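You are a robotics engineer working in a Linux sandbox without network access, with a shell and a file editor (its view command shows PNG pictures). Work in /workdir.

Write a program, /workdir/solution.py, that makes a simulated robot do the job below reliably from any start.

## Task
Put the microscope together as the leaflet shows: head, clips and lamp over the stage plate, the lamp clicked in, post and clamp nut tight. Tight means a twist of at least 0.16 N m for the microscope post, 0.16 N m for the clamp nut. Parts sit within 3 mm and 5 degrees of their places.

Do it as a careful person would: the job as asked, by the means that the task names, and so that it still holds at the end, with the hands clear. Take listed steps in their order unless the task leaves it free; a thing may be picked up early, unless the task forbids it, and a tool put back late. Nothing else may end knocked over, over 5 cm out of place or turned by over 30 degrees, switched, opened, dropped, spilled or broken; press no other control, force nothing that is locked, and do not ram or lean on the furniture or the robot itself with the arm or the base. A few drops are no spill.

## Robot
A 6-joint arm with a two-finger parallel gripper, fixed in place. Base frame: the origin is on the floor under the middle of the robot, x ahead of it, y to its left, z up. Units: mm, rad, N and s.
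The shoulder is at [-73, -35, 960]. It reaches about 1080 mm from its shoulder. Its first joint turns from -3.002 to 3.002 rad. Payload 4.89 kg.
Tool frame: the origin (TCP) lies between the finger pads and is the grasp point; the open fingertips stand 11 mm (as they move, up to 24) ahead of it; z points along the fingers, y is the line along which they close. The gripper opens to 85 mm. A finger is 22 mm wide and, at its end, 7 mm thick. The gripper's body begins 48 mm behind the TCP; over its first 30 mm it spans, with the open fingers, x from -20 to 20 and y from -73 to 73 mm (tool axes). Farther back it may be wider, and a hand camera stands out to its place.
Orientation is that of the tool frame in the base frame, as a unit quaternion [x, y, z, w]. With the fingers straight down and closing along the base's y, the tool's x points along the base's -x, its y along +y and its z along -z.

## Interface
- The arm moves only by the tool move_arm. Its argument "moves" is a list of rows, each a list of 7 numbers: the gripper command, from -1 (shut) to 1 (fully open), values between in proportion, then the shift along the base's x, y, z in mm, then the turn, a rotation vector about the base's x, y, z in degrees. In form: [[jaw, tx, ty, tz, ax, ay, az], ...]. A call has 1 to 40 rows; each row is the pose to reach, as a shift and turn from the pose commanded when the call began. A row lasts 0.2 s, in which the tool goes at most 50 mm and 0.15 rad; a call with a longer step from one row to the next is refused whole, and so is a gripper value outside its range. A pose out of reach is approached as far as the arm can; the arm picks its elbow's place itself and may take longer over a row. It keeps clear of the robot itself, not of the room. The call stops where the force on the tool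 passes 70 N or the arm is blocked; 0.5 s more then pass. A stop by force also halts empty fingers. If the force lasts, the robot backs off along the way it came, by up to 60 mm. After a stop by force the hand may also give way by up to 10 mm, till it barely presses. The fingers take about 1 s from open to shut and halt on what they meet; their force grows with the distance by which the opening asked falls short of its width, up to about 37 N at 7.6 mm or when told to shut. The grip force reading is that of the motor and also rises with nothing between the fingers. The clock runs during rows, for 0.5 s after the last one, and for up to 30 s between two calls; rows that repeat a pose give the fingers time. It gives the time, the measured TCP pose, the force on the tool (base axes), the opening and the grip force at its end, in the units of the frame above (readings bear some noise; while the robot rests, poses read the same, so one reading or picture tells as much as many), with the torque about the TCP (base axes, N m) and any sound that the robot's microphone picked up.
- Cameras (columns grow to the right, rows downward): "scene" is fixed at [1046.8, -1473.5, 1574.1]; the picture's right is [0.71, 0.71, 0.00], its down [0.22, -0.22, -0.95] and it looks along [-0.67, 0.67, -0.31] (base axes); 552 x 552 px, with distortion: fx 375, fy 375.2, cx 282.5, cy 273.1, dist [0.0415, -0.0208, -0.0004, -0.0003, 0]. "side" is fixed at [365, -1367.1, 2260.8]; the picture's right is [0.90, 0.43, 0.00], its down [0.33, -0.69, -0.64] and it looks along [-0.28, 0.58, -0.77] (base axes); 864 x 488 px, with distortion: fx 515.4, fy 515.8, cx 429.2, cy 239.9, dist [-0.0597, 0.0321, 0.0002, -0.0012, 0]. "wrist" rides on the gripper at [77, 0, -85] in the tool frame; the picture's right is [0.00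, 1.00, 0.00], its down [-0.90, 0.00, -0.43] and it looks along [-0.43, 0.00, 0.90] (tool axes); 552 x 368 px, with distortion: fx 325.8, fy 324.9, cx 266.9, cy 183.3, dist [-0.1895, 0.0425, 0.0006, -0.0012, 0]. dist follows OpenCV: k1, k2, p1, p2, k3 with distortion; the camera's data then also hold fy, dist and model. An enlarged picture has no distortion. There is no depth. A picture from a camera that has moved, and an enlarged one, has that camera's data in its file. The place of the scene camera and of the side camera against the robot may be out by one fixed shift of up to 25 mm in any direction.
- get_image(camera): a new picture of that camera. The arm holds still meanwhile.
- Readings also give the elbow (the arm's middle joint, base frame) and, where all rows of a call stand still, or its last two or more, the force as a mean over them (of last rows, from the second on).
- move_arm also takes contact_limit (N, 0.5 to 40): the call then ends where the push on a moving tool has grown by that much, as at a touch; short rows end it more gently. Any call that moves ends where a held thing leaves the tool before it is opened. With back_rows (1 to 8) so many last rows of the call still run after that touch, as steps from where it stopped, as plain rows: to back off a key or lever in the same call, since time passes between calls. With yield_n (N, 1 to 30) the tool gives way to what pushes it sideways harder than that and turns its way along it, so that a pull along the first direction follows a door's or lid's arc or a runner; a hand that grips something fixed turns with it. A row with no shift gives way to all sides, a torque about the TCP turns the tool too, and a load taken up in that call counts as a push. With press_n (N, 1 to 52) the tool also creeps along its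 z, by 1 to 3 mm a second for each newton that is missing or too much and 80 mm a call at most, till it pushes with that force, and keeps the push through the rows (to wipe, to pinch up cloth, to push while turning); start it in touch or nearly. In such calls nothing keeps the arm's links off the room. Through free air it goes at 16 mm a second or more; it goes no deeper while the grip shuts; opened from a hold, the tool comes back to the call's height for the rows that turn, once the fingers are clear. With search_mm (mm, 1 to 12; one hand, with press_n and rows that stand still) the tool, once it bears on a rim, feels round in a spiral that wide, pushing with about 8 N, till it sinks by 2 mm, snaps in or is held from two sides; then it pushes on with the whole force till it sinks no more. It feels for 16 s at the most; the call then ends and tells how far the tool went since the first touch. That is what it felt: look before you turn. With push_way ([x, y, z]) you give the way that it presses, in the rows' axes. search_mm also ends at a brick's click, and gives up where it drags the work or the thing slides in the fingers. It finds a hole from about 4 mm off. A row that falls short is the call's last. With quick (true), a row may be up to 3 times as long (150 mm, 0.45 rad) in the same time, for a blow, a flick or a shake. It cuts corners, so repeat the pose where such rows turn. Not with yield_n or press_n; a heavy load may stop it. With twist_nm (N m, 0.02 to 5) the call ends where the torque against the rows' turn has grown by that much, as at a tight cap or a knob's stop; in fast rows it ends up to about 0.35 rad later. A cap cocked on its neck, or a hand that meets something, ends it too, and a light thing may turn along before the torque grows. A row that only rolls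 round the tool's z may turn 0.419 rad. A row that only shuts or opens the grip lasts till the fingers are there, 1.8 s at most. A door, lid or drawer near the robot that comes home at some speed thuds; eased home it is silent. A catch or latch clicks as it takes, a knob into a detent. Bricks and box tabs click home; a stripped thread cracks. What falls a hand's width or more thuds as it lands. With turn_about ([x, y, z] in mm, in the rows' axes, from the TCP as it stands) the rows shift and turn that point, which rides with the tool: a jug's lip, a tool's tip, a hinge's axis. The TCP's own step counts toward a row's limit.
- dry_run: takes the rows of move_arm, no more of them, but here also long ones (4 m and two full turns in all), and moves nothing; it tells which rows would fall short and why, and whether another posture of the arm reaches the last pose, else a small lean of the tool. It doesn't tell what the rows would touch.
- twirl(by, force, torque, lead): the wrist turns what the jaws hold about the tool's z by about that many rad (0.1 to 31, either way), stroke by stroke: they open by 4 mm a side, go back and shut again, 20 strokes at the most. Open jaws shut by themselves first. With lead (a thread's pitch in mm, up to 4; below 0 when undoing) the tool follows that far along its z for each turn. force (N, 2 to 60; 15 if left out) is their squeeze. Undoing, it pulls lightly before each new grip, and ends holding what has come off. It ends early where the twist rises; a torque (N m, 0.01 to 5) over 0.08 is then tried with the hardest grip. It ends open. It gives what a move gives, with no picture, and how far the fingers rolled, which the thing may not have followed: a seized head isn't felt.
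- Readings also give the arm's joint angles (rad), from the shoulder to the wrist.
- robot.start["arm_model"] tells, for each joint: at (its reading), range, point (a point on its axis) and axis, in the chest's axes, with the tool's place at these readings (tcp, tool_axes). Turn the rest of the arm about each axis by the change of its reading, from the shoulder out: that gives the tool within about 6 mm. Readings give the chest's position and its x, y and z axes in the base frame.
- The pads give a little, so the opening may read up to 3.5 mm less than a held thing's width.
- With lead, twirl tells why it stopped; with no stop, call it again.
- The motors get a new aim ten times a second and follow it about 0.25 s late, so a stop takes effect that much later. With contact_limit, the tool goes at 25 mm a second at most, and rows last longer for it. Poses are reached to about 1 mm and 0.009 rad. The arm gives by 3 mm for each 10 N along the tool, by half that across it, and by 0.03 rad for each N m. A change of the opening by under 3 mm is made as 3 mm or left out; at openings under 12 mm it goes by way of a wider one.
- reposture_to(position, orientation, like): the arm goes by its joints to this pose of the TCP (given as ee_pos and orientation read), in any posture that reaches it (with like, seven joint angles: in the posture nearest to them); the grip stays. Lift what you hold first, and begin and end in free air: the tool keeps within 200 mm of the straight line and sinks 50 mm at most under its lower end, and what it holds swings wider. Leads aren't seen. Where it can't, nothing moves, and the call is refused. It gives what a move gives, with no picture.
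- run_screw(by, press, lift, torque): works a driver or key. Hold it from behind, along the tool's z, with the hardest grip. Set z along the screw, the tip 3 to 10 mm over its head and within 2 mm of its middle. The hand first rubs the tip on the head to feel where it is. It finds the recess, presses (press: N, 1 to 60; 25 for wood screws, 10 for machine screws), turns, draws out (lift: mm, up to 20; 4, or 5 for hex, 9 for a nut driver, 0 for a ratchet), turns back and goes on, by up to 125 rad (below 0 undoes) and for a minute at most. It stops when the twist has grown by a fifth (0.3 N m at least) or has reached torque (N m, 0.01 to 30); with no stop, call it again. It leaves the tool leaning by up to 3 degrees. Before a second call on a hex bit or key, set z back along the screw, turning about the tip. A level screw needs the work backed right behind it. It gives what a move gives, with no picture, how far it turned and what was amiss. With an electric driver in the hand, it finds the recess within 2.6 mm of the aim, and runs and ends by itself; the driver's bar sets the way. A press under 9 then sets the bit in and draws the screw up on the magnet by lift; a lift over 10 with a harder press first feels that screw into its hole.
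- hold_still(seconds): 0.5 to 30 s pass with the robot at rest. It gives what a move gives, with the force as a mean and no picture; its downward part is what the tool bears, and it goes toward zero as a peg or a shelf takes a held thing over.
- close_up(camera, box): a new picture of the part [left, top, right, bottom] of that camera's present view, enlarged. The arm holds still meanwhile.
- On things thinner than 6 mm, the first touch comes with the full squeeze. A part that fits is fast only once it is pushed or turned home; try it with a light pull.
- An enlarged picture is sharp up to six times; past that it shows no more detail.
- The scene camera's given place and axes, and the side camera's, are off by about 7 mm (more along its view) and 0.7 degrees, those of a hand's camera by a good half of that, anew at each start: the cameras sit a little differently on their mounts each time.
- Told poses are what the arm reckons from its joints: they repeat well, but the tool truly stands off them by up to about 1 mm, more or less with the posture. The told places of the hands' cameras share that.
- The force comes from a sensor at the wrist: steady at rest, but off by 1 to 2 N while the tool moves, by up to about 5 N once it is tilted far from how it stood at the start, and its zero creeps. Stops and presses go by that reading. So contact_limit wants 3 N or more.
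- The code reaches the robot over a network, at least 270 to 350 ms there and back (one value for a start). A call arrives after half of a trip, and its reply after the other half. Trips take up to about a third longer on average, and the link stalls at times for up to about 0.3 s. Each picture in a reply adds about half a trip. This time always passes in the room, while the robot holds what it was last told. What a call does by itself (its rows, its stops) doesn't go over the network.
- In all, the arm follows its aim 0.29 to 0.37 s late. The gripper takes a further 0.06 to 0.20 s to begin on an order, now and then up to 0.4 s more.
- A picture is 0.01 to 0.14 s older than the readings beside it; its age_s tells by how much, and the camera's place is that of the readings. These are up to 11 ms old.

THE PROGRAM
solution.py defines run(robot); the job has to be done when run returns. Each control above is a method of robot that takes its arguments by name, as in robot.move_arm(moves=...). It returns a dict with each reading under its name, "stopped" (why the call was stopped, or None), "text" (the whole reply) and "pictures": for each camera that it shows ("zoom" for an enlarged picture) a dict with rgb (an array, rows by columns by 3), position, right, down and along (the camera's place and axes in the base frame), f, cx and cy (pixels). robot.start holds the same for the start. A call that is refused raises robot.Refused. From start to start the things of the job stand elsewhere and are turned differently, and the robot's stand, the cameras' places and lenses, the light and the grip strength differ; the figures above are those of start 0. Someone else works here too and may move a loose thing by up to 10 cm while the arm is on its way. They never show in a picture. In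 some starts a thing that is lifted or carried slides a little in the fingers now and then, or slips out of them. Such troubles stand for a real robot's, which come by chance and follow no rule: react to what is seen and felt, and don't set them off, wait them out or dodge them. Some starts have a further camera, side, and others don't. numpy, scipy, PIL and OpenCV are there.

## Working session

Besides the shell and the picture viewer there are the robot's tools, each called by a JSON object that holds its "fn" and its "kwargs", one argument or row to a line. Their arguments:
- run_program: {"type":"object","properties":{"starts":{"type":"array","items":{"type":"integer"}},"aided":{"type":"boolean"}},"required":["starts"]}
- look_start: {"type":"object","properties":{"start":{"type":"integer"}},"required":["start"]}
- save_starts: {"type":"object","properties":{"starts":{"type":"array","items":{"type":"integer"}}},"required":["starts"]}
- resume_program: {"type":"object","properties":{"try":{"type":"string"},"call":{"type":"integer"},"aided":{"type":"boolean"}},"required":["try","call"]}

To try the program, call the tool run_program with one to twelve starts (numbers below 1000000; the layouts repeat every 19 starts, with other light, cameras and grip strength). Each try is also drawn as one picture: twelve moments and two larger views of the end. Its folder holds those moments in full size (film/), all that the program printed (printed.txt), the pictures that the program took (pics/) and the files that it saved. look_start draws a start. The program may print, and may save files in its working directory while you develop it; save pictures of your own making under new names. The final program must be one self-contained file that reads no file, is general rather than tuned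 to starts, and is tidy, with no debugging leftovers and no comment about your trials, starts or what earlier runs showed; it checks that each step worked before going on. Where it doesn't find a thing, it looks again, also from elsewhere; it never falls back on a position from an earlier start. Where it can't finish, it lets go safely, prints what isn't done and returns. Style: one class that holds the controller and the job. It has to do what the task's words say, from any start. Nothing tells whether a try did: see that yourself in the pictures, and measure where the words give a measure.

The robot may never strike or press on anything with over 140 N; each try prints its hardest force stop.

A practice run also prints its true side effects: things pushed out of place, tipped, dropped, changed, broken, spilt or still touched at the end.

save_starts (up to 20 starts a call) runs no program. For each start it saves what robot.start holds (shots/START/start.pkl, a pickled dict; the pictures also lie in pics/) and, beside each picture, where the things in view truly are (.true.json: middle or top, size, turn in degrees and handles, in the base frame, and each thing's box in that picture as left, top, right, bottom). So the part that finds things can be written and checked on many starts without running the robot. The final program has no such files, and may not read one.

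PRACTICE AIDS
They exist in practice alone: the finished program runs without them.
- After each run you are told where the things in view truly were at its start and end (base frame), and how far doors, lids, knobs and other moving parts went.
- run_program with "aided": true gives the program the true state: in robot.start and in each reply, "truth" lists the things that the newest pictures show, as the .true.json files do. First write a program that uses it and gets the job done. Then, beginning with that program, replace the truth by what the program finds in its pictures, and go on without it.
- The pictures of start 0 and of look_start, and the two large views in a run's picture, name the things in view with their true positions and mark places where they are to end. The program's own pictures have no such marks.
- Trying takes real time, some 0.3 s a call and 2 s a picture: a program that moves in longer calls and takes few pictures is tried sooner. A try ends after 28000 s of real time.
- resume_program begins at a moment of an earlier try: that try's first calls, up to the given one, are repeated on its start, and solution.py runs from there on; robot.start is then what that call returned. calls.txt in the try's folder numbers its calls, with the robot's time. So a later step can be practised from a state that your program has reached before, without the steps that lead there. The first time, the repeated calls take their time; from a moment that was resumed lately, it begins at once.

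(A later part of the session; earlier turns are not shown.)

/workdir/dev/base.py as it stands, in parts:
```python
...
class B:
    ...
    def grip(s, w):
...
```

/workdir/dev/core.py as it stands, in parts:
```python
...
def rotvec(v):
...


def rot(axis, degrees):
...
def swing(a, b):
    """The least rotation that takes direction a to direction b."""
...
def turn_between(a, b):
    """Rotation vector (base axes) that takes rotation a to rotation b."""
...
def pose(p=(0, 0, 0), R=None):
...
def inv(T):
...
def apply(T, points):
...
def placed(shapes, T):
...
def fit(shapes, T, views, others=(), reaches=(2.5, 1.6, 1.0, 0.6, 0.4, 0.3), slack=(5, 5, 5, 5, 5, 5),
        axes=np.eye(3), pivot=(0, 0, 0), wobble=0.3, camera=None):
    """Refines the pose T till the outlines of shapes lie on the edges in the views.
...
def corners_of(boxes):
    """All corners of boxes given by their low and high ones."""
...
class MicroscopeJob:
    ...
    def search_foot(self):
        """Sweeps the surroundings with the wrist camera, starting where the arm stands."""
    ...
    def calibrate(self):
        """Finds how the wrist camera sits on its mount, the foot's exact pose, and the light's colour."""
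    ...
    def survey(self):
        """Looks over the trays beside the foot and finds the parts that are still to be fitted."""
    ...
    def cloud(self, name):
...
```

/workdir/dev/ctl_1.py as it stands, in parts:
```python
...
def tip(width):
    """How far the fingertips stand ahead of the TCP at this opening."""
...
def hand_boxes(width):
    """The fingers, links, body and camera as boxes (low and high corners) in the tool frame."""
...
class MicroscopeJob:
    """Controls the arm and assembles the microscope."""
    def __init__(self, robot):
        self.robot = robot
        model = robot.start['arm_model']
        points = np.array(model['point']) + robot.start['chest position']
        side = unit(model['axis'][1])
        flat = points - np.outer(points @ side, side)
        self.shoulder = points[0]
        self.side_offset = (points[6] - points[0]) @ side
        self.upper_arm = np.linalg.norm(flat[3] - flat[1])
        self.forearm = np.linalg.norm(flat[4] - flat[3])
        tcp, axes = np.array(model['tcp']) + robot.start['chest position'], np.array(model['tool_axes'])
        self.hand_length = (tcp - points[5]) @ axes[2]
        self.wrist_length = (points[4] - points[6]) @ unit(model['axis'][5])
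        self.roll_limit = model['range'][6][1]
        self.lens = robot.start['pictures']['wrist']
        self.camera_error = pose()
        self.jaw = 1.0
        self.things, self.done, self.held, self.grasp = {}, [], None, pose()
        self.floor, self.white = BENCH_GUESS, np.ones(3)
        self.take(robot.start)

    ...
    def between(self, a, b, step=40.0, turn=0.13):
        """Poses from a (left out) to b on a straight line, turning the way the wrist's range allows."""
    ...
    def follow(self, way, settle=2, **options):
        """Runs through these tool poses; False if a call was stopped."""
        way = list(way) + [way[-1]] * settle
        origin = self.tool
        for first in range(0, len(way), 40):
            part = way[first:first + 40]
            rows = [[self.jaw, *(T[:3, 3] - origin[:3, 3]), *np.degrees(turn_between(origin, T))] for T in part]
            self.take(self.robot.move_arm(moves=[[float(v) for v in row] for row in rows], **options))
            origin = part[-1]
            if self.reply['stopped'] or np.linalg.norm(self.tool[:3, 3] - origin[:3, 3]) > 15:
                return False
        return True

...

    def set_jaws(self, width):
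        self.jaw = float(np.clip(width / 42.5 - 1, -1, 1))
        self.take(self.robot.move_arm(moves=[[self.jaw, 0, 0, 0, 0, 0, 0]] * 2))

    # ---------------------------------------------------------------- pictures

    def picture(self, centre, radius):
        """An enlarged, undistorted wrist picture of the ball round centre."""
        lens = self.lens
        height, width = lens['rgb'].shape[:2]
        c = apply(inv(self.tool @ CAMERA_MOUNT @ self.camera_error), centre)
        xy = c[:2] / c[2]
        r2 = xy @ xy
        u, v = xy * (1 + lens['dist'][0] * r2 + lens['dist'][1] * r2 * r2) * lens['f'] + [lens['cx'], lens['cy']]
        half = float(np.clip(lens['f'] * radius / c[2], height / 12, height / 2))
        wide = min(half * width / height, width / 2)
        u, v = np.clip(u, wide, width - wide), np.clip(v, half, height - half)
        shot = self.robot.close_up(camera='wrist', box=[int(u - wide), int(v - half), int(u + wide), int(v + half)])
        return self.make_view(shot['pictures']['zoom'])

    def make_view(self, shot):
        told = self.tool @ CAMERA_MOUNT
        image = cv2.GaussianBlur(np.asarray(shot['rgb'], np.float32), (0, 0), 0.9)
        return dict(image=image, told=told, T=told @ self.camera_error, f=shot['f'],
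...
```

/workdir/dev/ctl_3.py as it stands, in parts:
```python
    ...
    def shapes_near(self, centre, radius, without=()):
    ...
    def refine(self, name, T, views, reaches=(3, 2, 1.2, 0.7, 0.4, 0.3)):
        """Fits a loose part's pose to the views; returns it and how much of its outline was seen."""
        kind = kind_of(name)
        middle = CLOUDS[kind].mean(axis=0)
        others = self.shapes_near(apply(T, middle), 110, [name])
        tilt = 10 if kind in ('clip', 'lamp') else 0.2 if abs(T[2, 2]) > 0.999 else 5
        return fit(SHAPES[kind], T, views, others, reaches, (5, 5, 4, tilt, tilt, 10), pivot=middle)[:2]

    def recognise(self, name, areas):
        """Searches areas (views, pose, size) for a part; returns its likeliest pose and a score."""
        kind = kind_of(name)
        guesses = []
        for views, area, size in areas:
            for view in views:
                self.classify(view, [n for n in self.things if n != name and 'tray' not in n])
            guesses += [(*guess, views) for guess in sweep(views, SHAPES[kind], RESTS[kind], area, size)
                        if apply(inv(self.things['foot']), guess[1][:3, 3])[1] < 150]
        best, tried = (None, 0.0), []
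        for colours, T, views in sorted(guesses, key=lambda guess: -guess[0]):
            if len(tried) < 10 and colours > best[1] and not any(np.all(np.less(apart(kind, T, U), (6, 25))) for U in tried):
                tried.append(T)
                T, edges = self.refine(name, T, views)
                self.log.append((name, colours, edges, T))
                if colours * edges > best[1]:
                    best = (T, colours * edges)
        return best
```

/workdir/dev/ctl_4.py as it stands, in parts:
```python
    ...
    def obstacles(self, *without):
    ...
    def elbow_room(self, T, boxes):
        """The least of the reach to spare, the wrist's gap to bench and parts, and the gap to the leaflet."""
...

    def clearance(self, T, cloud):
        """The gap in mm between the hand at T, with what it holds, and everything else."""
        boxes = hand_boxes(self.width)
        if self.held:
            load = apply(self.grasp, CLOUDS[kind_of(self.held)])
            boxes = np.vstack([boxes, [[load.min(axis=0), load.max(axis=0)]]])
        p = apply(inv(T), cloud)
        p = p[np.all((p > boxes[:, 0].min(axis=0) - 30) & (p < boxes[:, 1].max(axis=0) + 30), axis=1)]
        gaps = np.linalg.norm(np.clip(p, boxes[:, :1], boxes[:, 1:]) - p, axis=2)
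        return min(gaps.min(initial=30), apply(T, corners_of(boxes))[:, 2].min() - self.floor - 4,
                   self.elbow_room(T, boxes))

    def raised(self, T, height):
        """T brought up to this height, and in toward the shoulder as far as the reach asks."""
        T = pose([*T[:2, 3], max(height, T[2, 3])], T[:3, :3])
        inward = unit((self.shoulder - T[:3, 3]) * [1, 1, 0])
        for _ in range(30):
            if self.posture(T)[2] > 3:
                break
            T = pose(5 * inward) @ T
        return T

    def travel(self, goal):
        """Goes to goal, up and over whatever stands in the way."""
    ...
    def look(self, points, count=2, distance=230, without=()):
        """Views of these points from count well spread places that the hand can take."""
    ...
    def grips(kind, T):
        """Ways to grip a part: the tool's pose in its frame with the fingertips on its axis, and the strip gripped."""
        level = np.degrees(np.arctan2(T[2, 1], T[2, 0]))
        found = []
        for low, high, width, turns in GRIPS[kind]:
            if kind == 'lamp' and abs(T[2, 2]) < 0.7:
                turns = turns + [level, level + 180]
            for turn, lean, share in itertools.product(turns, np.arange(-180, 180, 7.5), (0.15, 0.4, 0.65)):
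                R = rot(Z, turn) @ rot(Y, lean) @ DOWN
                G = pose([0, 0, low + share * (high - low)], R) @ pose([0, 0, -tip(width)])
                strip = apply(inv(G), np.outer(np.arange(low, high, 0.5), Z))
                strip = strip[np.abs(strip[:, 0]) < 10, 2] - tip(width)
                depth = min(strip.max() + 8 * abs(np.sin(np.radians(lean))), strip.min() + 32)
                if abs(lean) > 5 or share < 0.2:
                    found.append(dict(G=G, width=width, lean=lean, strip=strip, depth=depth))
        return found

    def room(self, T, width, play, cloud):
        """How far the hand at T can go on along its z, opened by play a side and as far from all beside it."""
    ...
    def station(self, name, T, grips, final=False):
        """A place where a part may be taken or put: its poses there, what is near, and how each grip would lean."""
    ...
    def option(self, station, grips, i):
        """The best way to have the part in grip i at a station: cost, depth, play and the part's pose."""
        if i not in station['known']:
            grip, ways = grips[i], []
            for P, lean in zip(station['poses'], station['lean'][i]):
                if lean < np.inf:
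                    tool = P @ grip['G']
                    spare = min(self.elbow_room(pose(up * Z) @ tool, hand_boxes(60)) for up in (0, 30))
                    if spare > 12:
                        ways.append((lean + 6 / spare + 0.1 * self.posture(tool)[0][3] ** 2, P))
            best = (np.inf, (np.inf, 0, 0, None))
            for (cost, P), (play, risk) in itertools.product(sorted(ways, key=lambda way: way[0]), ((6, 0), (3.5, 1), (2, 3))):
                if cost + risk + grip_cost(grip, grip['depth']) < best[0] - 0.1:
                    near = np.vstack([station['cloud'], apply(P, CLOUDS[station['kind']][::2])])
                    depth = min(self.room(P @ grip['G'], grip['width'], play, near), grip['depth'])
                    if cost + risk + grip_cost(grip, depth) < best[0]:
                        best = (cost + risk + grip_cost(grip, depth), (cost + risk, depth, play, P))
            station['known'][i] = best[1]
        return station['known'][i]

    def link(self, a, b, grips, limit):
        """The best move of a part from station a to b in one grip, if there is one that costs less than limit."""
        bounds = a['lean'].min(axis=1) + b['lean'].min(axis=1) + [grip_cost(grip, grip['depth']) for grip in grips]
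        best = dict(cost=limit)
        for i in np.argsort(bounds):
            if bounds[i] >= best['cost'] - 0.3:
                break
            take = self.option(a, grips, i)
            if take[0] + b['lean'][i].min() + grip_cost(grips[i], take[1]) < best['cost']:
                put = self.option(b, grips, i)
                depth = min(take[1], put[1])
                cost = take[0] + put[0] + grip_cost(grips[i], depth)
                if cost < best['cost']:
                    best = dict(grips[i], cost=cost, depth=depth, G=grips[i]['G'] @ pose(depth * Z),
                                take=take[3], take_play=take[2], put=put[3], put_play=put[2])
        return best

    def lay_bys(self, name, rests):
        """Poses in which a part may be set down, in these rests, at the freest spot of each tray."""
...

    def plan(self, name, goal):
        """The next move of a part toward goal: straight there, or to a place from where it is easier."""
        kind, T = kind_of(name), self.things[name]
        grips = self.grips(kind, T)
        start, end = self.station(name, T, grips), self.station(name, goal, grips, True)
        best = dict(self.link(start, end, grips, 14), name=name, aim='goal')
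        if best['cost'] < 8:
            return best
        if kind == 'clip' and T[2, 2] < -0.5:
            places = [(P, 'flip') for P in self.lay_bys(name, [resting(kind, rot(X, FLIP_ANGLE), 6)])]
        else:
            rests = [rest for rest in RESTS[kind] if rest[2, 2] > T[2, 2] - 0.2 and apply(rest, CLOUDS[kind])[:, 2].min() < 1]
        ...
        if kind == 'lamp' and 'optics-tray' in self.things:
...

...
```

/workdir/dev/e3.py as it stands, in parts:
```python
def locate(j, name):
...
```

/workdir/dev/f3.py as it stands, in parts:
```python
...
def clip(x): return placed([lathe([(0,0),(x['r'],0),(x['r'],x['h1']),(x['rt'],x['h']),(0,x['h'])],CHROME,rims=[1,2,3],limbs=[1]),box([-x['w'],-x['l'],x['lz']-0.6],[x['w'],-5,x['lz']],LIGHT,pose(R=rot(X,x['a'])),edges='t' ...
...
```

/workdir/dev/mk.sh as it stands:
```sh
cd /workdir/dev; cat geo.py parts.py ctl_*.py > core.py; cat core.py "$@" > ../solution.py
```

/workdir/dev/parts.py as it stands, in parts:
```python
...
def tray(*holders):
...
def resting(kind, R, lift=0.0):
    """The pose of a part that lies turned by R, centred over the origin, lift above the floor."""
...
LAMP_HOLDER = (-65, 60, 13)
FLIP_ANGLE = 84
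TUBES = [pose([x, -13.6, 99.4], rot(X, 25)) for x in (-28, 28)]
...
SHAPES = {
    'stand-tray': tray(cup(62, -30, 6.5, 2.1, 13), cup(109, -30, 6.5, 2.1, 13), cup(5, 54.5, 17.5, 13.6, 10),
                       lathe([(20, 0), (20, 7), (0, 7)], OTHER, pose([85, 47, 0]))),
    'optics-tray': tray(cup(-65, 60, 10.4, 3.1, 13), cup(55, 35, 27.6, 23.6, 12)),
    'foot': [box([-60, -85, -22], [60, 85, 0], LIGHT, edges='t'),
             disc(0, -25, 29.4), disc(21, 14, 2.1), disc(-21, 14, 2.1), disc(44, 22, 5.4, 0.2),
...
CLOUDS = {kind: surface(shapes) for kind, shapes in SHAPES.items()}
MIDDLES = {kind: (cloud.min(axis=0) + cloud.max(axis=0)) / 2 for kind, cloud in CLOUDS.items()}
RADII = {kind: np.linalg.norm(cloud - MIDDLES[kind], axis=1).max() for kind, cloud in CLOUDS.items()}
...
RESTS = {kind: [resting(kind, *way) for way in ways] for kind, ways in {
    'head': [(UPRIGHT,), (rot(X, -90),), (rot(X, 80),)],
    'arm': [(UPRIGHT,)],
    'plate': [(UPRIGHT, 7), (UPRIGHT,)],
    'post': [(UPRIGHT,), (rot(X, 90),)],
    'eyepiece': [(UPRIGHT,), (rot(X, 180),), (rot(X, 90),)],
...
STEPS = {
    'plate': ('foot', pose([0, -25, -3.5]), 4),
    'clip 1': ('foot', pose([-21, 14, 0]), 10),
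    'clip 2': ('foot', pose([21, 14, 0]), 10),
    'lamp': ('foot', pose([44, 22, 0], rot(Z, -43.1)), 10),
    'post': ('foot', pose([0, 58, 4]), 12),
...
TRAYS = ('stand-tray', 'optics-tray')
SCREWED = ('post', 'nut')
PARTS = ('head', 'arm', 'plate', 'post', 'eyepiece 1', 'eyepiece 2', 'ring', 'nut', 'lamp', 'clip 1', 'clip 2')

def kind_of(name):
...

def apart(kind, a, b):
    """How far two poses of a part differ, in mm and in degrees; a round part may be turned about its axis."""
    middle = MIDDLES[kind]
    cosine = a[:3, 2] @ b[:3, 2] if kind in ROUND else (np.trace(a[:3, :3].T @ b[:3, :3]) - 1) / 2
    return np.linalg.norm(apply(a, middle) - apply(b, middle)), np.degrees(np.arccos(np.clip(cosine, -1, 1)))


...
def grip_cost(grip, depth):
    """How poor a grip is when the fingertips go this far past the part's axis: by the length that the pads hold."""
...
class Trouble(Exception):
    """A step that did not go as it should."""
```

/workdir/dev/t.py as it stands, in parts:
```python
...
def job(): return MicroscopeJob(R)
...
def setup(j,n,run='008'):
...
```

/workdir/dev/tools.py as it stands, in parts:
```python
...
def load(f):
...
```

```bash
cd /workdir/dev; python - <<'E'
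s=open('ctl_4.py').read()
a=s.index("    def plan(")
s=s[:a]+'''    def route(self, name, goal, limit):
        """The next move of a part toward goal: straight there, or to a place from where it is easier."""
        kind, T = kind_of(name), self.things[name]
        grips = self.grips(kind, T)
        start, end = self.station(name, T, grips), self.station(name, goal, grips, True)
        best = self.link(start, end, grips, limit)
        total = best['cost'] if best else np.inf
        if total < 7.5:
            return dict(best, name=name, aim='goal')
        best = best and dict(best, name=name, aim='goal')
        if kind == 'clip' and T[2, 2] < -0.5:
            places = [(P, 'flip') for P in self.lay_bys(name, [resting(kind, rot(X, FLIP_ANGLE), 6)])]
        else:
            places = [(P, 'floor') for P in self.lay_bys(name, [r for r in floor_rests(kind) if r[2, 2] > T[2, 2] - 0.2])]
        if kind == 'lamp' and 'optics-tray' in self.things:
            places += [(self.things['optics-tray'] @ pose(LAMP_HOLDER, rot(Z, yaw)), 'holder') for yaw in range(0, 360, 30)]
        for P, aim in places:
            middle = self.station(name, P, grips)
            first = self.link(start, middle, grips, min(limit, total - 2))
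            if first:
                cost = first['cost'] + 2 * (aim == 'holder')
                if aim != 'flip':
                    second = self.link(middle, end, grips, min(limit, total - cost))
                    cost += second['cost'] if second else 22 - 8 * P[2, 2] if P[2, 2] > T[2, 2] + 0.4 else np.inf
                if cost < total - 0.2:
                    best, total = dict(first, name=name, aim=aim), cost
        return best

    def aside(self, name):
        """A move that sets a part down somewhere else, as it lies, if there is one."""
        kind, T = kind_of(name), self.things[name]
        grips = self.grips(kind, T)
        start, best = self.station(name, T, grips), None
        for P in self.lay_bys(name, [r for r in floor_rests(kind) if abs(r[2, 2] - T[2, 2]) < 0.2]):
            if np.linalg.norm(P[:3, 3] - T[:3, 3]) > 40:
                best = self.link(start, self.station(name, P, grips), grips, best['cost'] - 0.2 if best else 9) or best
        return best and dict(best, name=name, aim='floor')

    def plan(self, name, goal):
        """The next move to make for a part; where it is hemmed in, that of a loose neighbour."""
        move = self.route(name, goal, 9)
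        if move:
            return move
        here = self.cloud(name)[::4]
        gaps = {other: np.linalg.norm(self.cloud(other)[::4, None] - here, axis=2).min()
                for other in self.things if other in STEPS and other != name and other not in self.done}
        neighbours = sorted((other for other in gaps if gaps[other] < 60), key=gaps.get)
        for others in [[other] for other in neighbours] + [neighbours] * (len(neighbours) > 1):
            hidden = {other: self.things.pop(other) for other in others}
            helps = self.route(name, goal, 9)
            self.things.update(hidden)
            for other in others if helps else ():
                self.locate(other)
                move = self.aside(other)
                if move:
                    return move
        move = self.route(name, goal, 15)
        if not move:
            raise Trouble('there is no way to grip it')
        return move
'''
s=s.replace('''        best = dict(cost=limit)
        for i in np.argsort(bounds):
            if bounds[i] >= best['cost'] - 0.3:
                break
            take = self.option(a, grips, i)
            if take[0] + b['lean'][i].min() + grip_cost(grips[i], take[1]) < best['cost']:
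                put = self.option(b, grips, i)
                depth = min(take[1], put[1])
                cost = take[0] + put[0] + grip_cost(grips[i], depth)
                if cost < best['cost']:
                    best = dict(''','''        best = None
        for i in np.argsort(bounds):
            if bounds[i] >= limit - 0.3:
                break
            take = self.option(a, grips, i)
            if take[0] + b['lean'][i].min() + grip_cost(grips[i], take[1]) < limit:
                put = self.option(b, grips, i)
                depth = min(take[1], put[1])
                cost = take[0] + put[0] + grip_cost(grips[i], depth)
                if cost < limit:
                    limit = cost
                    best = dict(''')
s=s.replace("""        bounds = a['lean'].min(axis=1) + b['lean'].min(axis=1) + [grip_cost(grip, grip['depth']) for grip in grips]
""","""        bounds = a['lean'].min(axis=1) + b['lean'].min(axis=1) + [grip['least'] for grip in grips]
""")
s=s.replace("""                    found.append(dict(G=G, width=width, lean=lean, strip=strip, depth=depth))
""","""                    grip = dict(G=G, width=width, lean=lean, strip=strip, depth=depth)
                    found.append(dict(grip, least=grip_cost(grip, depth)))
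""")
s=s.replace("cost + risk + grip_cost(grip, grip['depth']) < best[0] - 0.1","cost + risk + grip['least'] < best[0] - 0.1")
# only the few best spins are worth trying
s=s.replace('''                    near = np.vstack([station['cloud'], apply(P, CLOUDS[station['kind']][::2])])
                    depth = min(self.room(P @ grip['G'], grip['width'], play, near), grip['depth'])
''','''                    own = grip.setdefault(play, None) or self.room(grip['G'], grip['width'], play, CLOUDS[station['kind']][::2])
                    depth = min(own, grip['depth'], self.room(P @ grip['G'], grip['width'], play, station['cloud']))
''') if 0 else s
open('ctl_4.py','w').write(s)
s=open('parts.py').read()
s=s.replace('''def apart(''','''def floor_rests(kind):
    """The rests of a part that need no holder."""
    return [rest for rest in RESTS[kind] if apply(rest, CLOUDS[kind])[:, 2].min() < 1]


def apart(''')
open('parts.py','w').write(s)
E
sh mk.sh; cat > a16.py <<'E'
from t import *
import cProfile
j=job(); j.locate=lambda n:None
n=1;F=setup(j,n); j.things=pickle.load(open(f'things{n}.pkl','rb')); j.done=[]
cProfile.run("j.plan('plate',pose([0,0,1.5])@F@STEPS['plate'][1]); j.plan('lamp',F@STEPS['lamp'][1])",'/tmp/p')
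import pstats; pstats.Stats('/tmp/p').sort_stats('cumtime').print_stats(12)
E
python a16.py | tail -18 | cut -c1-140
```

```text
   Ordered by: cumulative time
   List reduced from 122 to 12 due to restriction <12>

   ncalls  tottime  percall  cumtime  percall filename:lineno(function)
        1    0.000    0.000   23.971   23.971 {built-in method builtins.exec}
        1    0.000    0.000   23.971   23.971 <string>:1(<module>)
        2    0.001    0.000   23.971   11.986 /workdir/dev/core.py:970(plan)
        2    0.001    0.000   23.970   11.985 /workdir/dev/core.py:932(route)
       50    0.029    0.001   22.978    0.460 /workdir/dev/core.py:898(link)
     6005    0.094    0.000   22.905    0.004 /workdir/dev/core.py:878(option)
     3802   10.628    0.003   20.319    0.005 /workdir/dev/core.py:850(room)
   153337    8.641    0.000    8.641    0.000 {method 'reduce' of 'numpy.ufunc' objects}
35524/16188    0.016    0.000    2.115    0.000 {built-in method builtins.min}
     7251    0.028    0.000    2.106    0.000 /workdir/dev/core.py:885(<genexpr>)
```

```bash
cd /workdir/dev; python - <<'E'
s=open('ctl_4.py').read()
s=s.replace('''        p = apply(inv(T), cloud)
        inside = np.all((p[:, :2] > low[:, None]) & (p[:, :2] < high[:, None]), axis=2)
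        ahead = np.where(inside, p[:, 2] - boxes[:, 1, 2:], np.inf).min()
''','''        x, y, z = apply(inv(T), cloud).T
        near = (np.abs(y) < high[:, 1].max()) & (z < np.where(np.abs(x) < 25, 65, -25))
        x, y, z = x[near], y[near], z[near]
        inside = (x > low[:, :1]) & (x < high[:, :1]) & (y > low[:, 1:]) & (y < high[:, 1:])
        ahead = np.where(inside, z - boxes[:, 1, 2:], 40).min(initial=40)
''')
s=s.replace('''        p = apply(inv(T), cloud)
        p = p[np.all((p > boxes[:, 0].min(axis=0) - 30) & (p < boxes[:, 1].max(axis=0) + 30), axis=1)]
''','''        p = apply(inv(T), cloud)
        p = p[p[:, 2] < boxes[:, 1, 2].max() + 30]
        p = p[np.all((p > boxes[:, 0].min(axis=0) - 30) & (p < boxes[:, 1].max(axis=0) + 30), axis=1)]
''')
open('ctl_4.py','w').write(s)
E
sh mk.sh; python a16.py | tail -18 | cut -c1-140 | head -12
```

```text
   Ordered by: cumulative time
   List reduced from 119 to 12 due to restriction <12>

   ncalls  tottime  percall  cumtime  percall filename:lineno(function)
        1    0.000    0.000    4.827    4.827 {built-in method builtins.exec}
        1    0.000    0.000    4.827    4.827 <string>:1(<module>)
        2    0.001    0.001    4.827    2.414 /workdir/dev/core.py:973(plan)
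        2    0.001    0.000    4.826    2.413 /workdir/dev/core.py:935(route)
       50    0.023    0.000    3.817    0.076 /workdir/dev/core.py:901(link)
     6005    0.052    0.000    3.753    0.001 /workdir/dev/core.py:881(option)
35524/16188    0.012    0.000    1.879    0.000 {built-in method builtins.min}
     7251    0.023    0.000    1.873    0.000 /workdir/dev/core.py:888(<genexpr>)
```

```bash
cd /workdir/dev; python - <<'E'
s=open('ctl_3.py').read()
s=s.replace("""        middle = CLOUDS[kind].mean(axis=0)
        others""","""        middle = MIDDLES[kind]
        others""")
s=s.replace("                self.log.append((name, colours, edges, T))\n","")
s+='''
    # ---------------------------------------------------------------- keeping track of the parts

    def goal(self, name):
        base, place, _ = STEPS[name]
        return self.things[base] @ place

    def engaged(self, name):
        """Whether a part is on or in its seat, though perhaps not yet home."""
        if STEPS[name][0] not in self.done + ['foot']:
            return False
        T = inv(self.goal(name)) @ self.things[name]
        return np.hypot(*T[:2, 3]) < 5 and -4 < T[2, 3] < STEPS[name][2] + 4 and T[2, 2] > 0.96

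    def sits(self, name):
        distance, angle = apart(kind_of(name), self.things[name], self.goal(name))
        return distance < 2.2 and angle < (1.5 if name == 'arm' else 3.5)

    def measure(self, name):
        """Fits a part's pose to new pictures from close by; False if it is not where it was taken to be."""
        views = self.views[name] = self.look(self.cloud(name), 2, 220, [name])
        T, support = self.refine(name, self.things[name], views)
        if support < 0.8 and not self.engaged(name):
            area = pose([*self.cloud(name).mean(axis=0)[:2], self.floor + 4])
            other = self.recognise(name, [(views, area, (48, 48))])[0]
            if other is not None:
                T, support = max((T, support + 0.02), self.refine(name, other, views), key=lambda found: found[1])
        self.note('measure', name, support, T)
        if support > 0.5:
            self.things[name] = T
        return support > 0.5

    def locate(self, name):
        """Finds a part's exact pose; if it is gone, searches from its last place outward."""
        if name in self.things:
            if self.measure(name):
                return
            self.last_seen[name] = self.things.pop(name)[:3, 3]
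        foot = self.things['foot']
        near = self.last_seen.get(name, foot[:3, 3])
        tiles = apply(foot, list(itertools.product((0, -230, 230, -460, 460), (30, -170), [0])))
        for centre in [near] + sorted(tiles, key=lambda tile: np.linalg.norm(tile - near)):
            area = pose([*centre[:2], self.floor + 3], foot[:3, :3])
            try:
                views = self.look(apply(area, [[-120, -110, 0], [120, 110, 40]]), 3, 420)
            except Trouble:
                continue
            T, score = self.recognise(name, [(views, area, (280, 260))])
            self.note('search', name, score, T)
            if score > 0.25:
                self.things[name] = T
                if self.measure(name):
                    return
                del self.things[name]
        raise Trouble('it cannot be found')

    def review(self, name):
        """Looks whether the loose parts round this one are still in their places, and finds those that aren't."""
        centre = self.cloud(name).mean(axis=0)
        near = [other for other in self.things if other in STEPS and other != name and other not in self.done
                and np.linalg.norm(self.cloud(other).mean(axis=0) - centre) < 180]
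        if near:
            views = self.look(np.vstack([self.cloud(other) for other in near]), 1, 380, near)
            for other in near:
                T, support = self.refine(other, self.things[other], views, (2, 1.2, 0.7))
                if support < 0.4 or apart(kind_of(other), T, self.things[other])[0] > 6:
                    self.note('review', other, support, T)
                    self.locate(other)

    def shift(self, base, T):
        """Takes T as the pose of base, and lets the parts fitted to it go along."""
        change = T @ inv(self.things[base])
        self.things[base] = T
        for name in self.done:
            if STEPS[name][0] == base:
                self.shift(name, change @ self.things[name])

    def base_stands(self, base):
        """Looks past the held part whether what it goes onto is still in its place."""
        view = self.picture(apply(self.things[base], MIDDLES[base]), RADII[base] + 10)
        view['hand'] += placed(SHAPES[kind_of(self.held)], self.tool @ self.grasp)
        others = self.shapes_near(self.things[base][:3, 3], 150, [base, self.held])
        T, support = fit(SHAPES[base], self.things[base], [view], others, slack=(3, 3, 0.05, 0.02, 0.02, 2))[:2]
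        self.note('base', base, support, T)
        if support > 0.6 and apart(base, T, self.things[base])[0] > 1.5:
            self.shift(base, T)
        return support > 0.35
'''
open('ctl_3.py','w').write(s)
s=open('ctl_1.py').read()
s=s.replace("        self.floor, self.white = BENCH","        self.views, self.last_seen, self.fastened = {}, {}, set()\n        self.floor, self.white = BENCH")
s=s.replace("""            origin = part[-1]
""","""            origin = part[-1]
            self.mind_load()
""")
s=s.replace('''    def set_jaws(self, width):
        self.jaw = float(np.clip(width / 42.5 - 1, -1, 1))
        self.take(self.robot.move_arm(moves=[[self.jaw, 0, 0, 0, 0, 0, 0]] * 2))
''','''    def set_jaws(self, width):
        self.jaw = float(np.clip(width / 42.5 - 1, -1, 1))
        self.take(self.robot.move_arm(moves=[[self.jaw, 0, 0, 0, 0, 0, 0]] * 2))

    def press(self, axis, force, **options):
        """Pushes the held part against axis with this force."""
        rows = [[self.jaw, 0, 0, 0, 0, 0, 0]] * 8
        self.take(self.robot.move_arm(moves=rows, press_n=force, push_way=(-axis).tolist(), **options))
        self.mind_load()

    def mind_load(self):
        if self.held and self.width < self.held_width - 3 and self.width < 0.6 * self.held_width:
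            self.lose()

    def lose(self):
        name, self.held = self.held, None
        self.last_seen[name] = apply(self.tool @ self.grasp, MIDDLES[kind_of(name)])
        del self.things[name]
        raise Trouble('it slipped out of the fingers')

    def note(self, *a):
        pass
''')
s=s.replace("self.jaw = 1.0\n","self.jaw, self.held_width = 1.0, 0.0\n")
open('ctl_1.py','w').write(s)

s=open('ctl_4.py').read()
a=s.index("    def clearance"); b=s.index("    def raised")
s=s[:a]+'''    def clearance(self, T, cloud):
        """The gap in mm between the hand at T, with what it holds, and everything else."""
        bodies = [(T, hand_boxes(self.width))]
        if self.held:
            load = CLOUDS[kind_of(self.held)]
            bodies.append((T @ self.grasp, np.array([[load.min(axis=0), load.max(axis=0)]])))
        least = min(30, self.elbow_room(*bodies[0]))
        for P, boxes in bodies:
            p = apply(inv(P), cloud)
            p = p[p[:, 2] < boxes[:, 1, 2].max() + 30]
            p = p[np.all((p > boxes[:, 0].min(axis=0) - 30) & (p < boxes[:, 1].max(axis=0) + 30), axis=1)]
            gaps = np.linalg.norm(np.clip(p, boxes[:, :1], boxes[:, 1:]) - p, axis=2)
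            least = min(gaps.min(initial=least), apply(P, corners_of(boxes))[:, 2].min() - self.floor - 4)
        return least

    def backed(self, T):
        """T drawn back along the fingers till the hand is in the clear."""
        cloud = self.obstacles()[::2]
        ways = [T @ pose(-back * Z) for back in range(30, 111, 10)]
        return max(ways, key=lambda U: min(12, self.clearance(U, cloud)))

'''+s[b:]
open('ctl_4.py','w').write(s)
s=open('parts.py').read()
s=s.replace("SCREWED = ('post', 'nut')\n","SCREWED = {'post': 5.4, 'nut': 7.4}  # how far above its place each meets the thread\nFASTENED = ('lamp', 'post', 'nut')\n")
open('parts.py','w').write(s)
s=open('ctl_4.py').read()
s=s.replace("[resting(kind, rot(X, FLIP_ANGLE), 6)]","[pose(-28 * Y) @ resting(kind, rot(X, FLIP_ANGLE), 6)]")
open('ctl_4.py','w').write(s)
E
cat > ctl_5.py <<'E'

    # ---------------------------------------------------------------- handling

    def portrait(self, kind, T):
        return self.picture(apply(T, MIDDLES[kind]), RADII[kind] + 8)

    def in_hand(self, enough):
        """The held part's pose in the tool as a picture shows it, and how much of its outline was seen."""
        kind = kind_of(self.held)
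        view = self.portrait(kind, self.tool @ self.grasp)
        pads = pose((tip(self.width) - 6) * Z)
        sag = -self.tool[2, :3] * [1, 0, 1]
        best = (self.grasp, -1.0)
        for slide, turn in itertools.product((0, 4, 8, 13, -4, 19), (0, 10, -10, 22, -22, 40, -40)):
            guess = self.tool @ pose(slide * sag) @ pads @ pose(R=rot(Y, turn)) @ inv(pads) @ self.grasp
            T, support = fit(SHAPES[kind], guess, [view], slack=(3, 0.3, 3, 0.7, 7, 2), axes=self.tool[:3, :3],
                             pivot=apply(inv(self.grasp), pads[:3, 3]), wobble=0.01)[:2]
            if support > best[1] + 0.03:
                best = (inv(self.tool) @ T, support)
            if best[1] > enough:
                break
        return best

    def check_grasp(self):
        """Looks whether the held part has slid in the fingers, and allows for that."""
        before, support_before = self.seen_grasp
        now, support = self.in_hand(support_before - 0.12)
        distance, angle = apart(kind_of(self.held), now, before)
        self.note('grasp', self.held, support, now, before)
        if support < 0.3:
            raise Trouble('it does not lie in the fingers as it should')
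        if distance > 1.2 or angle > 2.5:
            self.grasp, self.seen_grasp = now @ inv(before) @ self.grasp, (now, support)

    def pick(self, move):
        """Grips a part, after a last look at it from just before the fingers."""
        name, kind = move['name'], kind_of(move['name'])
        self.set_jaws(move['width'] + 2 * move['take_play'])
        start = self.backed(move['take'] @ move['G'])
        self.travel(start)
        view = self.portrait(kind, move['take'])
        T, support = self.refine(name, move['take'], [view], (1.5, 1, 0.6, 0.4))
        self.note('before', name, support, T)
        if support < 0.45 or apart(kind, T, move['take'])[0] > 4:
            raise Trouble('it has been moved')
        T = self.refine(name, move['take'], self.views[name] + [view], (1, 0.6, 0.4, 0.3))[0]
        grip = pose(apply(T, MIDDLES[kind]) - apply(move['take'], MIDDLES[kind])) @ move['take'] @ move['G']
        self.move(grip, step=10, contact_limit=6)
        self.note('down', name, 0, self.tool, grip)
        if np.linalg.norm(self.tool[:3, 3] - grip[:3, 3]) > 2.5:
            self.move(start, step=10)
            raise Trouble('the fingers met something on their way to it')
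        self.set_jaws(0)
        if not -4 < self.width - move['width'] < 2:
            self.release(move['width'] + 2 * move['take_play'])
            raise Trouble('the fingers did not close on it as they should')
        self.held, self.held_width = name, self.width
        self.grasp = pose(-Y * (inv(self.tool) @ grip)[1, 3]) @ inv(self.tool) @ T
        self.seen_grasp = self.in_hand(0.55)
        self.note('shut', name, self.seen_grasp[1], self.seen_grasp[0], self.grasp)
        if self.seen_grasp[1] > 0.5 and np.any(np.greater(apart(kind, self.seen_grasp[0], self.grasp), (2.5, 4))):
            self.grasp = self.seen_grasp[0]

    def lift(self, axis, height):
        if not self.move(pose(height * axis) @ self.tool, step=6, contact_limit=20):
            raise Trouble('it does not come free')

    def release(self, width):
        """Takes the load off what is held, opens to this width and backs away."""
        if self.held:
            self.move(pose(0.2 * (self.force - self.free_force)) @ self.tool, settle=1)
            self.things[self.held], self.held = self.tool @ self.grasp, None
        self.set_jaws(width)
        self.move(self.backed(self.tool), step=12)

    def left(self, place, axis):
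        """How far the held part still is above this place."""
        return ((self.tool @ self.grasp)[:3, 3] - place[:3, 3]) @ axis

    def lower(self, place, axis, depth, short=0.0, base=None):
        """Brings the held part over place and down along axis till it is no more than short above it."""
        if base:
            in_base = inv(self.things[base]) @ place
        self.travel(pose((depth + 20) * axis) @ place @ inv(self.grasp))
        for search in (3, 5, 7):
            self.check_grasp()
            if base:
                if not self.base_stands(base):
                    raise Trouble(f'the {base} has been moved')
                place = self.things[base] @ in_base
            self.free_force = self.force
            end = place @ inv(self.grasp)
            way = self.between(self.tool, pose((depth + 14) * axis) @ end, 5)
            self.follow(way + self.between(way[-1], pose(-4 * axis) @ end, 5), contact_limit=5)
            self.note('touch', self.held, self.left(place, axis), self.tool @ self.grasp, place)
            if depth and self.left(place, axis) > short + 1.6:
                self.press(axis, 8, search_mm=search)
                self.note('felt', self.held, self.left(place, axis), self.tool @ self.grasp, place)
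            if self.left(place, axis) < short + (2.5 if depth else 6):
                return
            self.lift(axis, depth + 20 - self.left(place, axis))
        raise Trouble('it does not go into its place')

    def click_in(self, name):
        axis = self.goal(name)[:3, 2]
        for force in (26, 36):
            self.press(axis, force)
            self.note('pressed', name, self.left(self.goal(name), axis), self.tool @ self.grasp, self.goal(name))
            if 'snap' in self.reply['text'] or 'click' in self.reply['text']:
                self.fastened.add(name)
                return

    def screw_in(self, name, width):
        """Turns a part that stands on its thread till the twist rises to the torque for a tight fit."""
        goal, axis = self.goal(name), self.goal(name)[:3, 2]
        self.things[name], self.held = self.tool @ self.grasp, None
        along = goal[:3, 3] + axis * ((self.tool[:3, 3] - goal[:3, 3]) @ axis)
        centred = pose(along, swing(self.tool[:3, 2], -axis) @ self.tool[:3, :3])
        if np.linalg.norm(along - self.tool[:3, 3]) > 2 or self.tool[:3, 2] @ -axis < np.cos(np.radians(2)):
            self.set_jaws(width)
            self.move(centred, step=3)
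        for _ in range(7):
            self.take(self.robot.twirl(by=31, force=20, torque=TIGHT, lead=PITCH))
            self.jaw = self.width / 42.5 - 1
            self.note('twirl', name, self.left(goal, axis), self.tool, centred)
            if 'torque asked' in self.reply['text']:
                self.fastened.add(name)
                break
        self.things[name] = goal

    def flip(self, start):
        """Rights a clip that hangs leaf down in the fingers by drawing the leaf's tip over the tray."""
        self.travel(pose(12 * Z) @ start @ inv(self.grasp))
        self.check_grasp()
        knob = 6 * Z
        level = start[:3, :3] @ rot(X, -FLIP_ANGLE)
        first = start @ inv(self.grasp)
        upright = turn_between(pose(), pose(R=swing(first[:3, 2], -Z)))
        stops = [first]
        for angle in np.linspace(FLIP_ANGLE, 16, 18):
            height = -((CLOUDS['clip'] - knob) @ rot(X, angle).T)[:, 2].min()
            drawn = 56 * (np.cos(np.radians(angle)) - np.cos(np.radians(FLIP_ANGLE)))
            centre = np.r_[(apply(start, knob) + drawn * level[:, 1])[:2], self.floor + 3.5 + height]
            R = rotvec(upright * np.clip((48 - angle) / 28, 0, 1)) @ first[:3, :3]
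            stops.append(pose(centre, R) @ pose(-apply(self.grasp, knob)))
        self.free_force = self.force
        self.follow([T for a, b in zip([self.tool] + stops, stops) for T in self.between(a, b, 5, 0.07)], contact_limit=18)
        self.note('flipped', self.held, 0, self.tool, stops[-1])
        self.grasp = inv(self.tool) @ pose(centre, level @ rot(X, 16)) @ pose(-knob)

    # ---------------------------------------------------------------- the job

    def advance(self, name):
        """Makes the next move toward fitting a part."""
        move = self.plan(name, pose(1.5 * Z * (name == 'plate')) @ self.goal(name))
        name, aim, engaged = move['name'], move['aim'], self.engaged(move['name'])
        base, _, depth = STEPS[name]
        self.note('plan', move)
        self.pick(move)
        self.free_force = self.force
        try:
            if not (engaged and name in FASTENED):
                self.lift(self.goal(name)[:3, 2] if engaged else Z, depth + 10 if engaged else 18)
                if aim == 'goal':
                    place = pose(-1.5 * Z * (name == 'plate')) @ move['put']
                    self.lower(place, place[:3, 2], depth, SCREWED.get(name, 1.0 * (name == 'lamp')), base)
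                elif aim == 'flip':
                    self.flip(move['put'])
                else:
                    self.lower(move['put'], Z, depth * (aim == 'holder'))
        except Trouble:
            self.put_back(move)
            raise
        width = move['width'] + 2 * move['put_play']
        if aim == 'goal' and name == 'lamp':
            self.click_in(name)
        elif aim == 'goal' and name in SCREWED:
            self.screw_in(name, width)
        self.release(width)

    def put_back(self, move):
        """Sets what is still held down where it was taken from, or failing that where the hand is."""
        if self.held:
            try:
                self.travel(pose(35 * Z) @ move['take'] @ inv(self.grasp))
            except Trouble:
                if not self.held:
                    return
            self.free_force = self.force
            self.move(pose(-Z * (self.tool[2, 3] - self.floor)) @ self.tool, step=5, contact_limit=5)
            self.release(move['width'] + 2 * move['take_play'])

    def install(self, name):
        """Works on one step of the leaflet till pictures show the part in its place."""
        troubles = 0
        if name in self.things:
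            self.review(name)
        for _ in range(14):
            try:
                self.locate(name)
                if self.sits(name) and (name in self.fastened or name not in FASTENED):
                    self.done.append(name)
                    return
                self.advance(name)
            except Trouble as trouble:
                print(f'{name}: {trouble}')
                troubles += 1
                if troubles == 6:
                    break
        raise Trouble(f'the {name} could not be fitted')

    def find_work(self):
        foot = self.search_foot()
        if foot is None:
            raise Trouble('the microscope foot cannot be found')
        self.things['foot'] = foot
        self.calibrate()
        self.survey()

    def run(self):
        try:
            if not self.things:
                self.find_work()
            for name in STEPS:
                if name not in self.done:
                    self.note('step', name)
                    if STEPS[name][0] != 'foot':
                        self.measure(STEPS[name][0])
                    self.install(name)
        except (Trouble, self.robot.Refused) as trouble:
            print(f'Stopped: {trouble}. Not done: {", ".join(name for name in STEPS if name not in self.done)}.')
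        self.move(self.raised(self.tool, self.floor + 350))
E
sed -i 's/^FLIP_ANGLE = 84/FLIP_ANGLE = 84\nTIGHT, PITCH = 0.23, 1.25/' parts.py
cat > dbg.py <<'E'


import pickle, os, glob, time
np.set_printoptions(suppress=True, precision=1, linewidth=220)
_STD = ('time_s','ee_pos','orientation','contact_force','wrist_torque','gripper_width','grasp_force','joint angles','elbow','chest position','chest axes',"joints allow a turn about the tool's z of", 'truth', 'mean force')
class Count:
    def __init__(s, r): s.r = r; s.n = 0; s.start = r.start; s.Refused = r.Refused
    def __getattr__(s, k):
        f = getattr(s.r, k)
        def g(**kw):
            s.n += 1
            try: return f(**kw)
            except s.Refused as e:
                print(f'[{s.n}] REFUSED', k, e); raise
        return g
def rel(A, B):
    D = inv(A) @ B
    return f'{D[:3,3]} {np.degrees(turn_between(pose(), D))}'
class Dbg(MicroscopeJob):
    tag = ''
    def __init__(s, robot, state=None):
        robot = Count(robot)
        if state is None: super().__init__(robot)
        else:
            d = pickle.load(open(state, 'rb')); s.robot = robot; robot.n = d.pop('n'); reply = d.pop('reply')
            s.__dict__.update(d); s.views = {}; MicroscopeJob.take(s, reply)
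    def save(s, t):
        d = {k: v for k, v in s.__dict__.items() if k not in ('robot', 'views')}; d['n'] = s.robot.n; d['reply'] = {k: v for k, v in s.reply.items() if k != 'pictures'}
        pickle.dump(d, open(f's{s.robot.n:03d}.pkl', 'wb')); print(f'== [{s.robot.n}] t={s.reply["time_s"]:.0f} {t}')
    def make_view(s, shot):
        v = super().make_view(shot)
        pickle.dump(dict(pic=shot, p=s.tool[:3,3], R=s.tool[:3,:3], q=None, w=s.width, err=s.camera_error, things=dict(s.things), held=s.held, grasp=s.grasp, white=s.white, done=list(s.done), floor=s.floor), open(f'v{s.robot.n:03d}{s.tag}.pkl','wb'))
        return v
    def take(s, reply):
        r = super().take(reply)
        ex = [x for x in reply['text'].split('\n') if x.split(':')[0] not in _STD and 'changed by as much as was asked' not in x]
        if ex and getattr(s.robot, 'n', 0): print(f'   [{s.robot.n}] w={s.width} F={s.force}', ' | '.join(ex)[:300])
        return r
    def note(s, what, name, *a):
        n = s.robot.n
        if what == 'step': s.tag = '_' + name.replace(' ', ''); return s.save(name)
        if what == 'plan':
            g = name; lean = [np.degrees(np.arccos(min(1, -(P @ g['G'])[2,2]))) for P in (g['take'], g['put'])]
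            return print(f'[{n}] plan', g['name'], g['aim'], 'cost %.1f lean (%.0f %.0f) w %.0f held %.1f play %s %s' % (g['cost'], *lean, g['width'], .5*np.sum(g['strip'] < g['depth']-.7), g['take_play'], g['put_play']))
        v, T = a[:2]
        if T is None: return print(f'[{n}]', what, name, 'none')
        if len(a) > 2:
            ref = a[2]
            if what in ('grasp', 'shut'):
                m = MIDDLES[kind_of(name)]; txt = f'{apply(T, m) - apply(ref, m)} {np.degrees(turn_between(ref, T))} w={s.width}'
            else: txt = rel(ref, T) + f' F={s.force}'
        else:
            txt = (rel(s.things[name], T) if name in s.things else '') + f' at {apply(T, MIDDLES[kind_of(name)])} tilt {np.degrees(np.arccos(min(1, T[2,2]))):.0f}'
            if what == 'measure' and s.engaged(name): txt = 'GOAL ' + rel(s.goal(name), T)
        print(f'[{n}] {what} {name} {v:.2f}', txt)
E
cat > r0.py <<'E'


def run(robot):
    Dbg(robot).run()
E
sh mk.sh dbg.py r0.py; python -c "import core"
```

```text
(no output)
```

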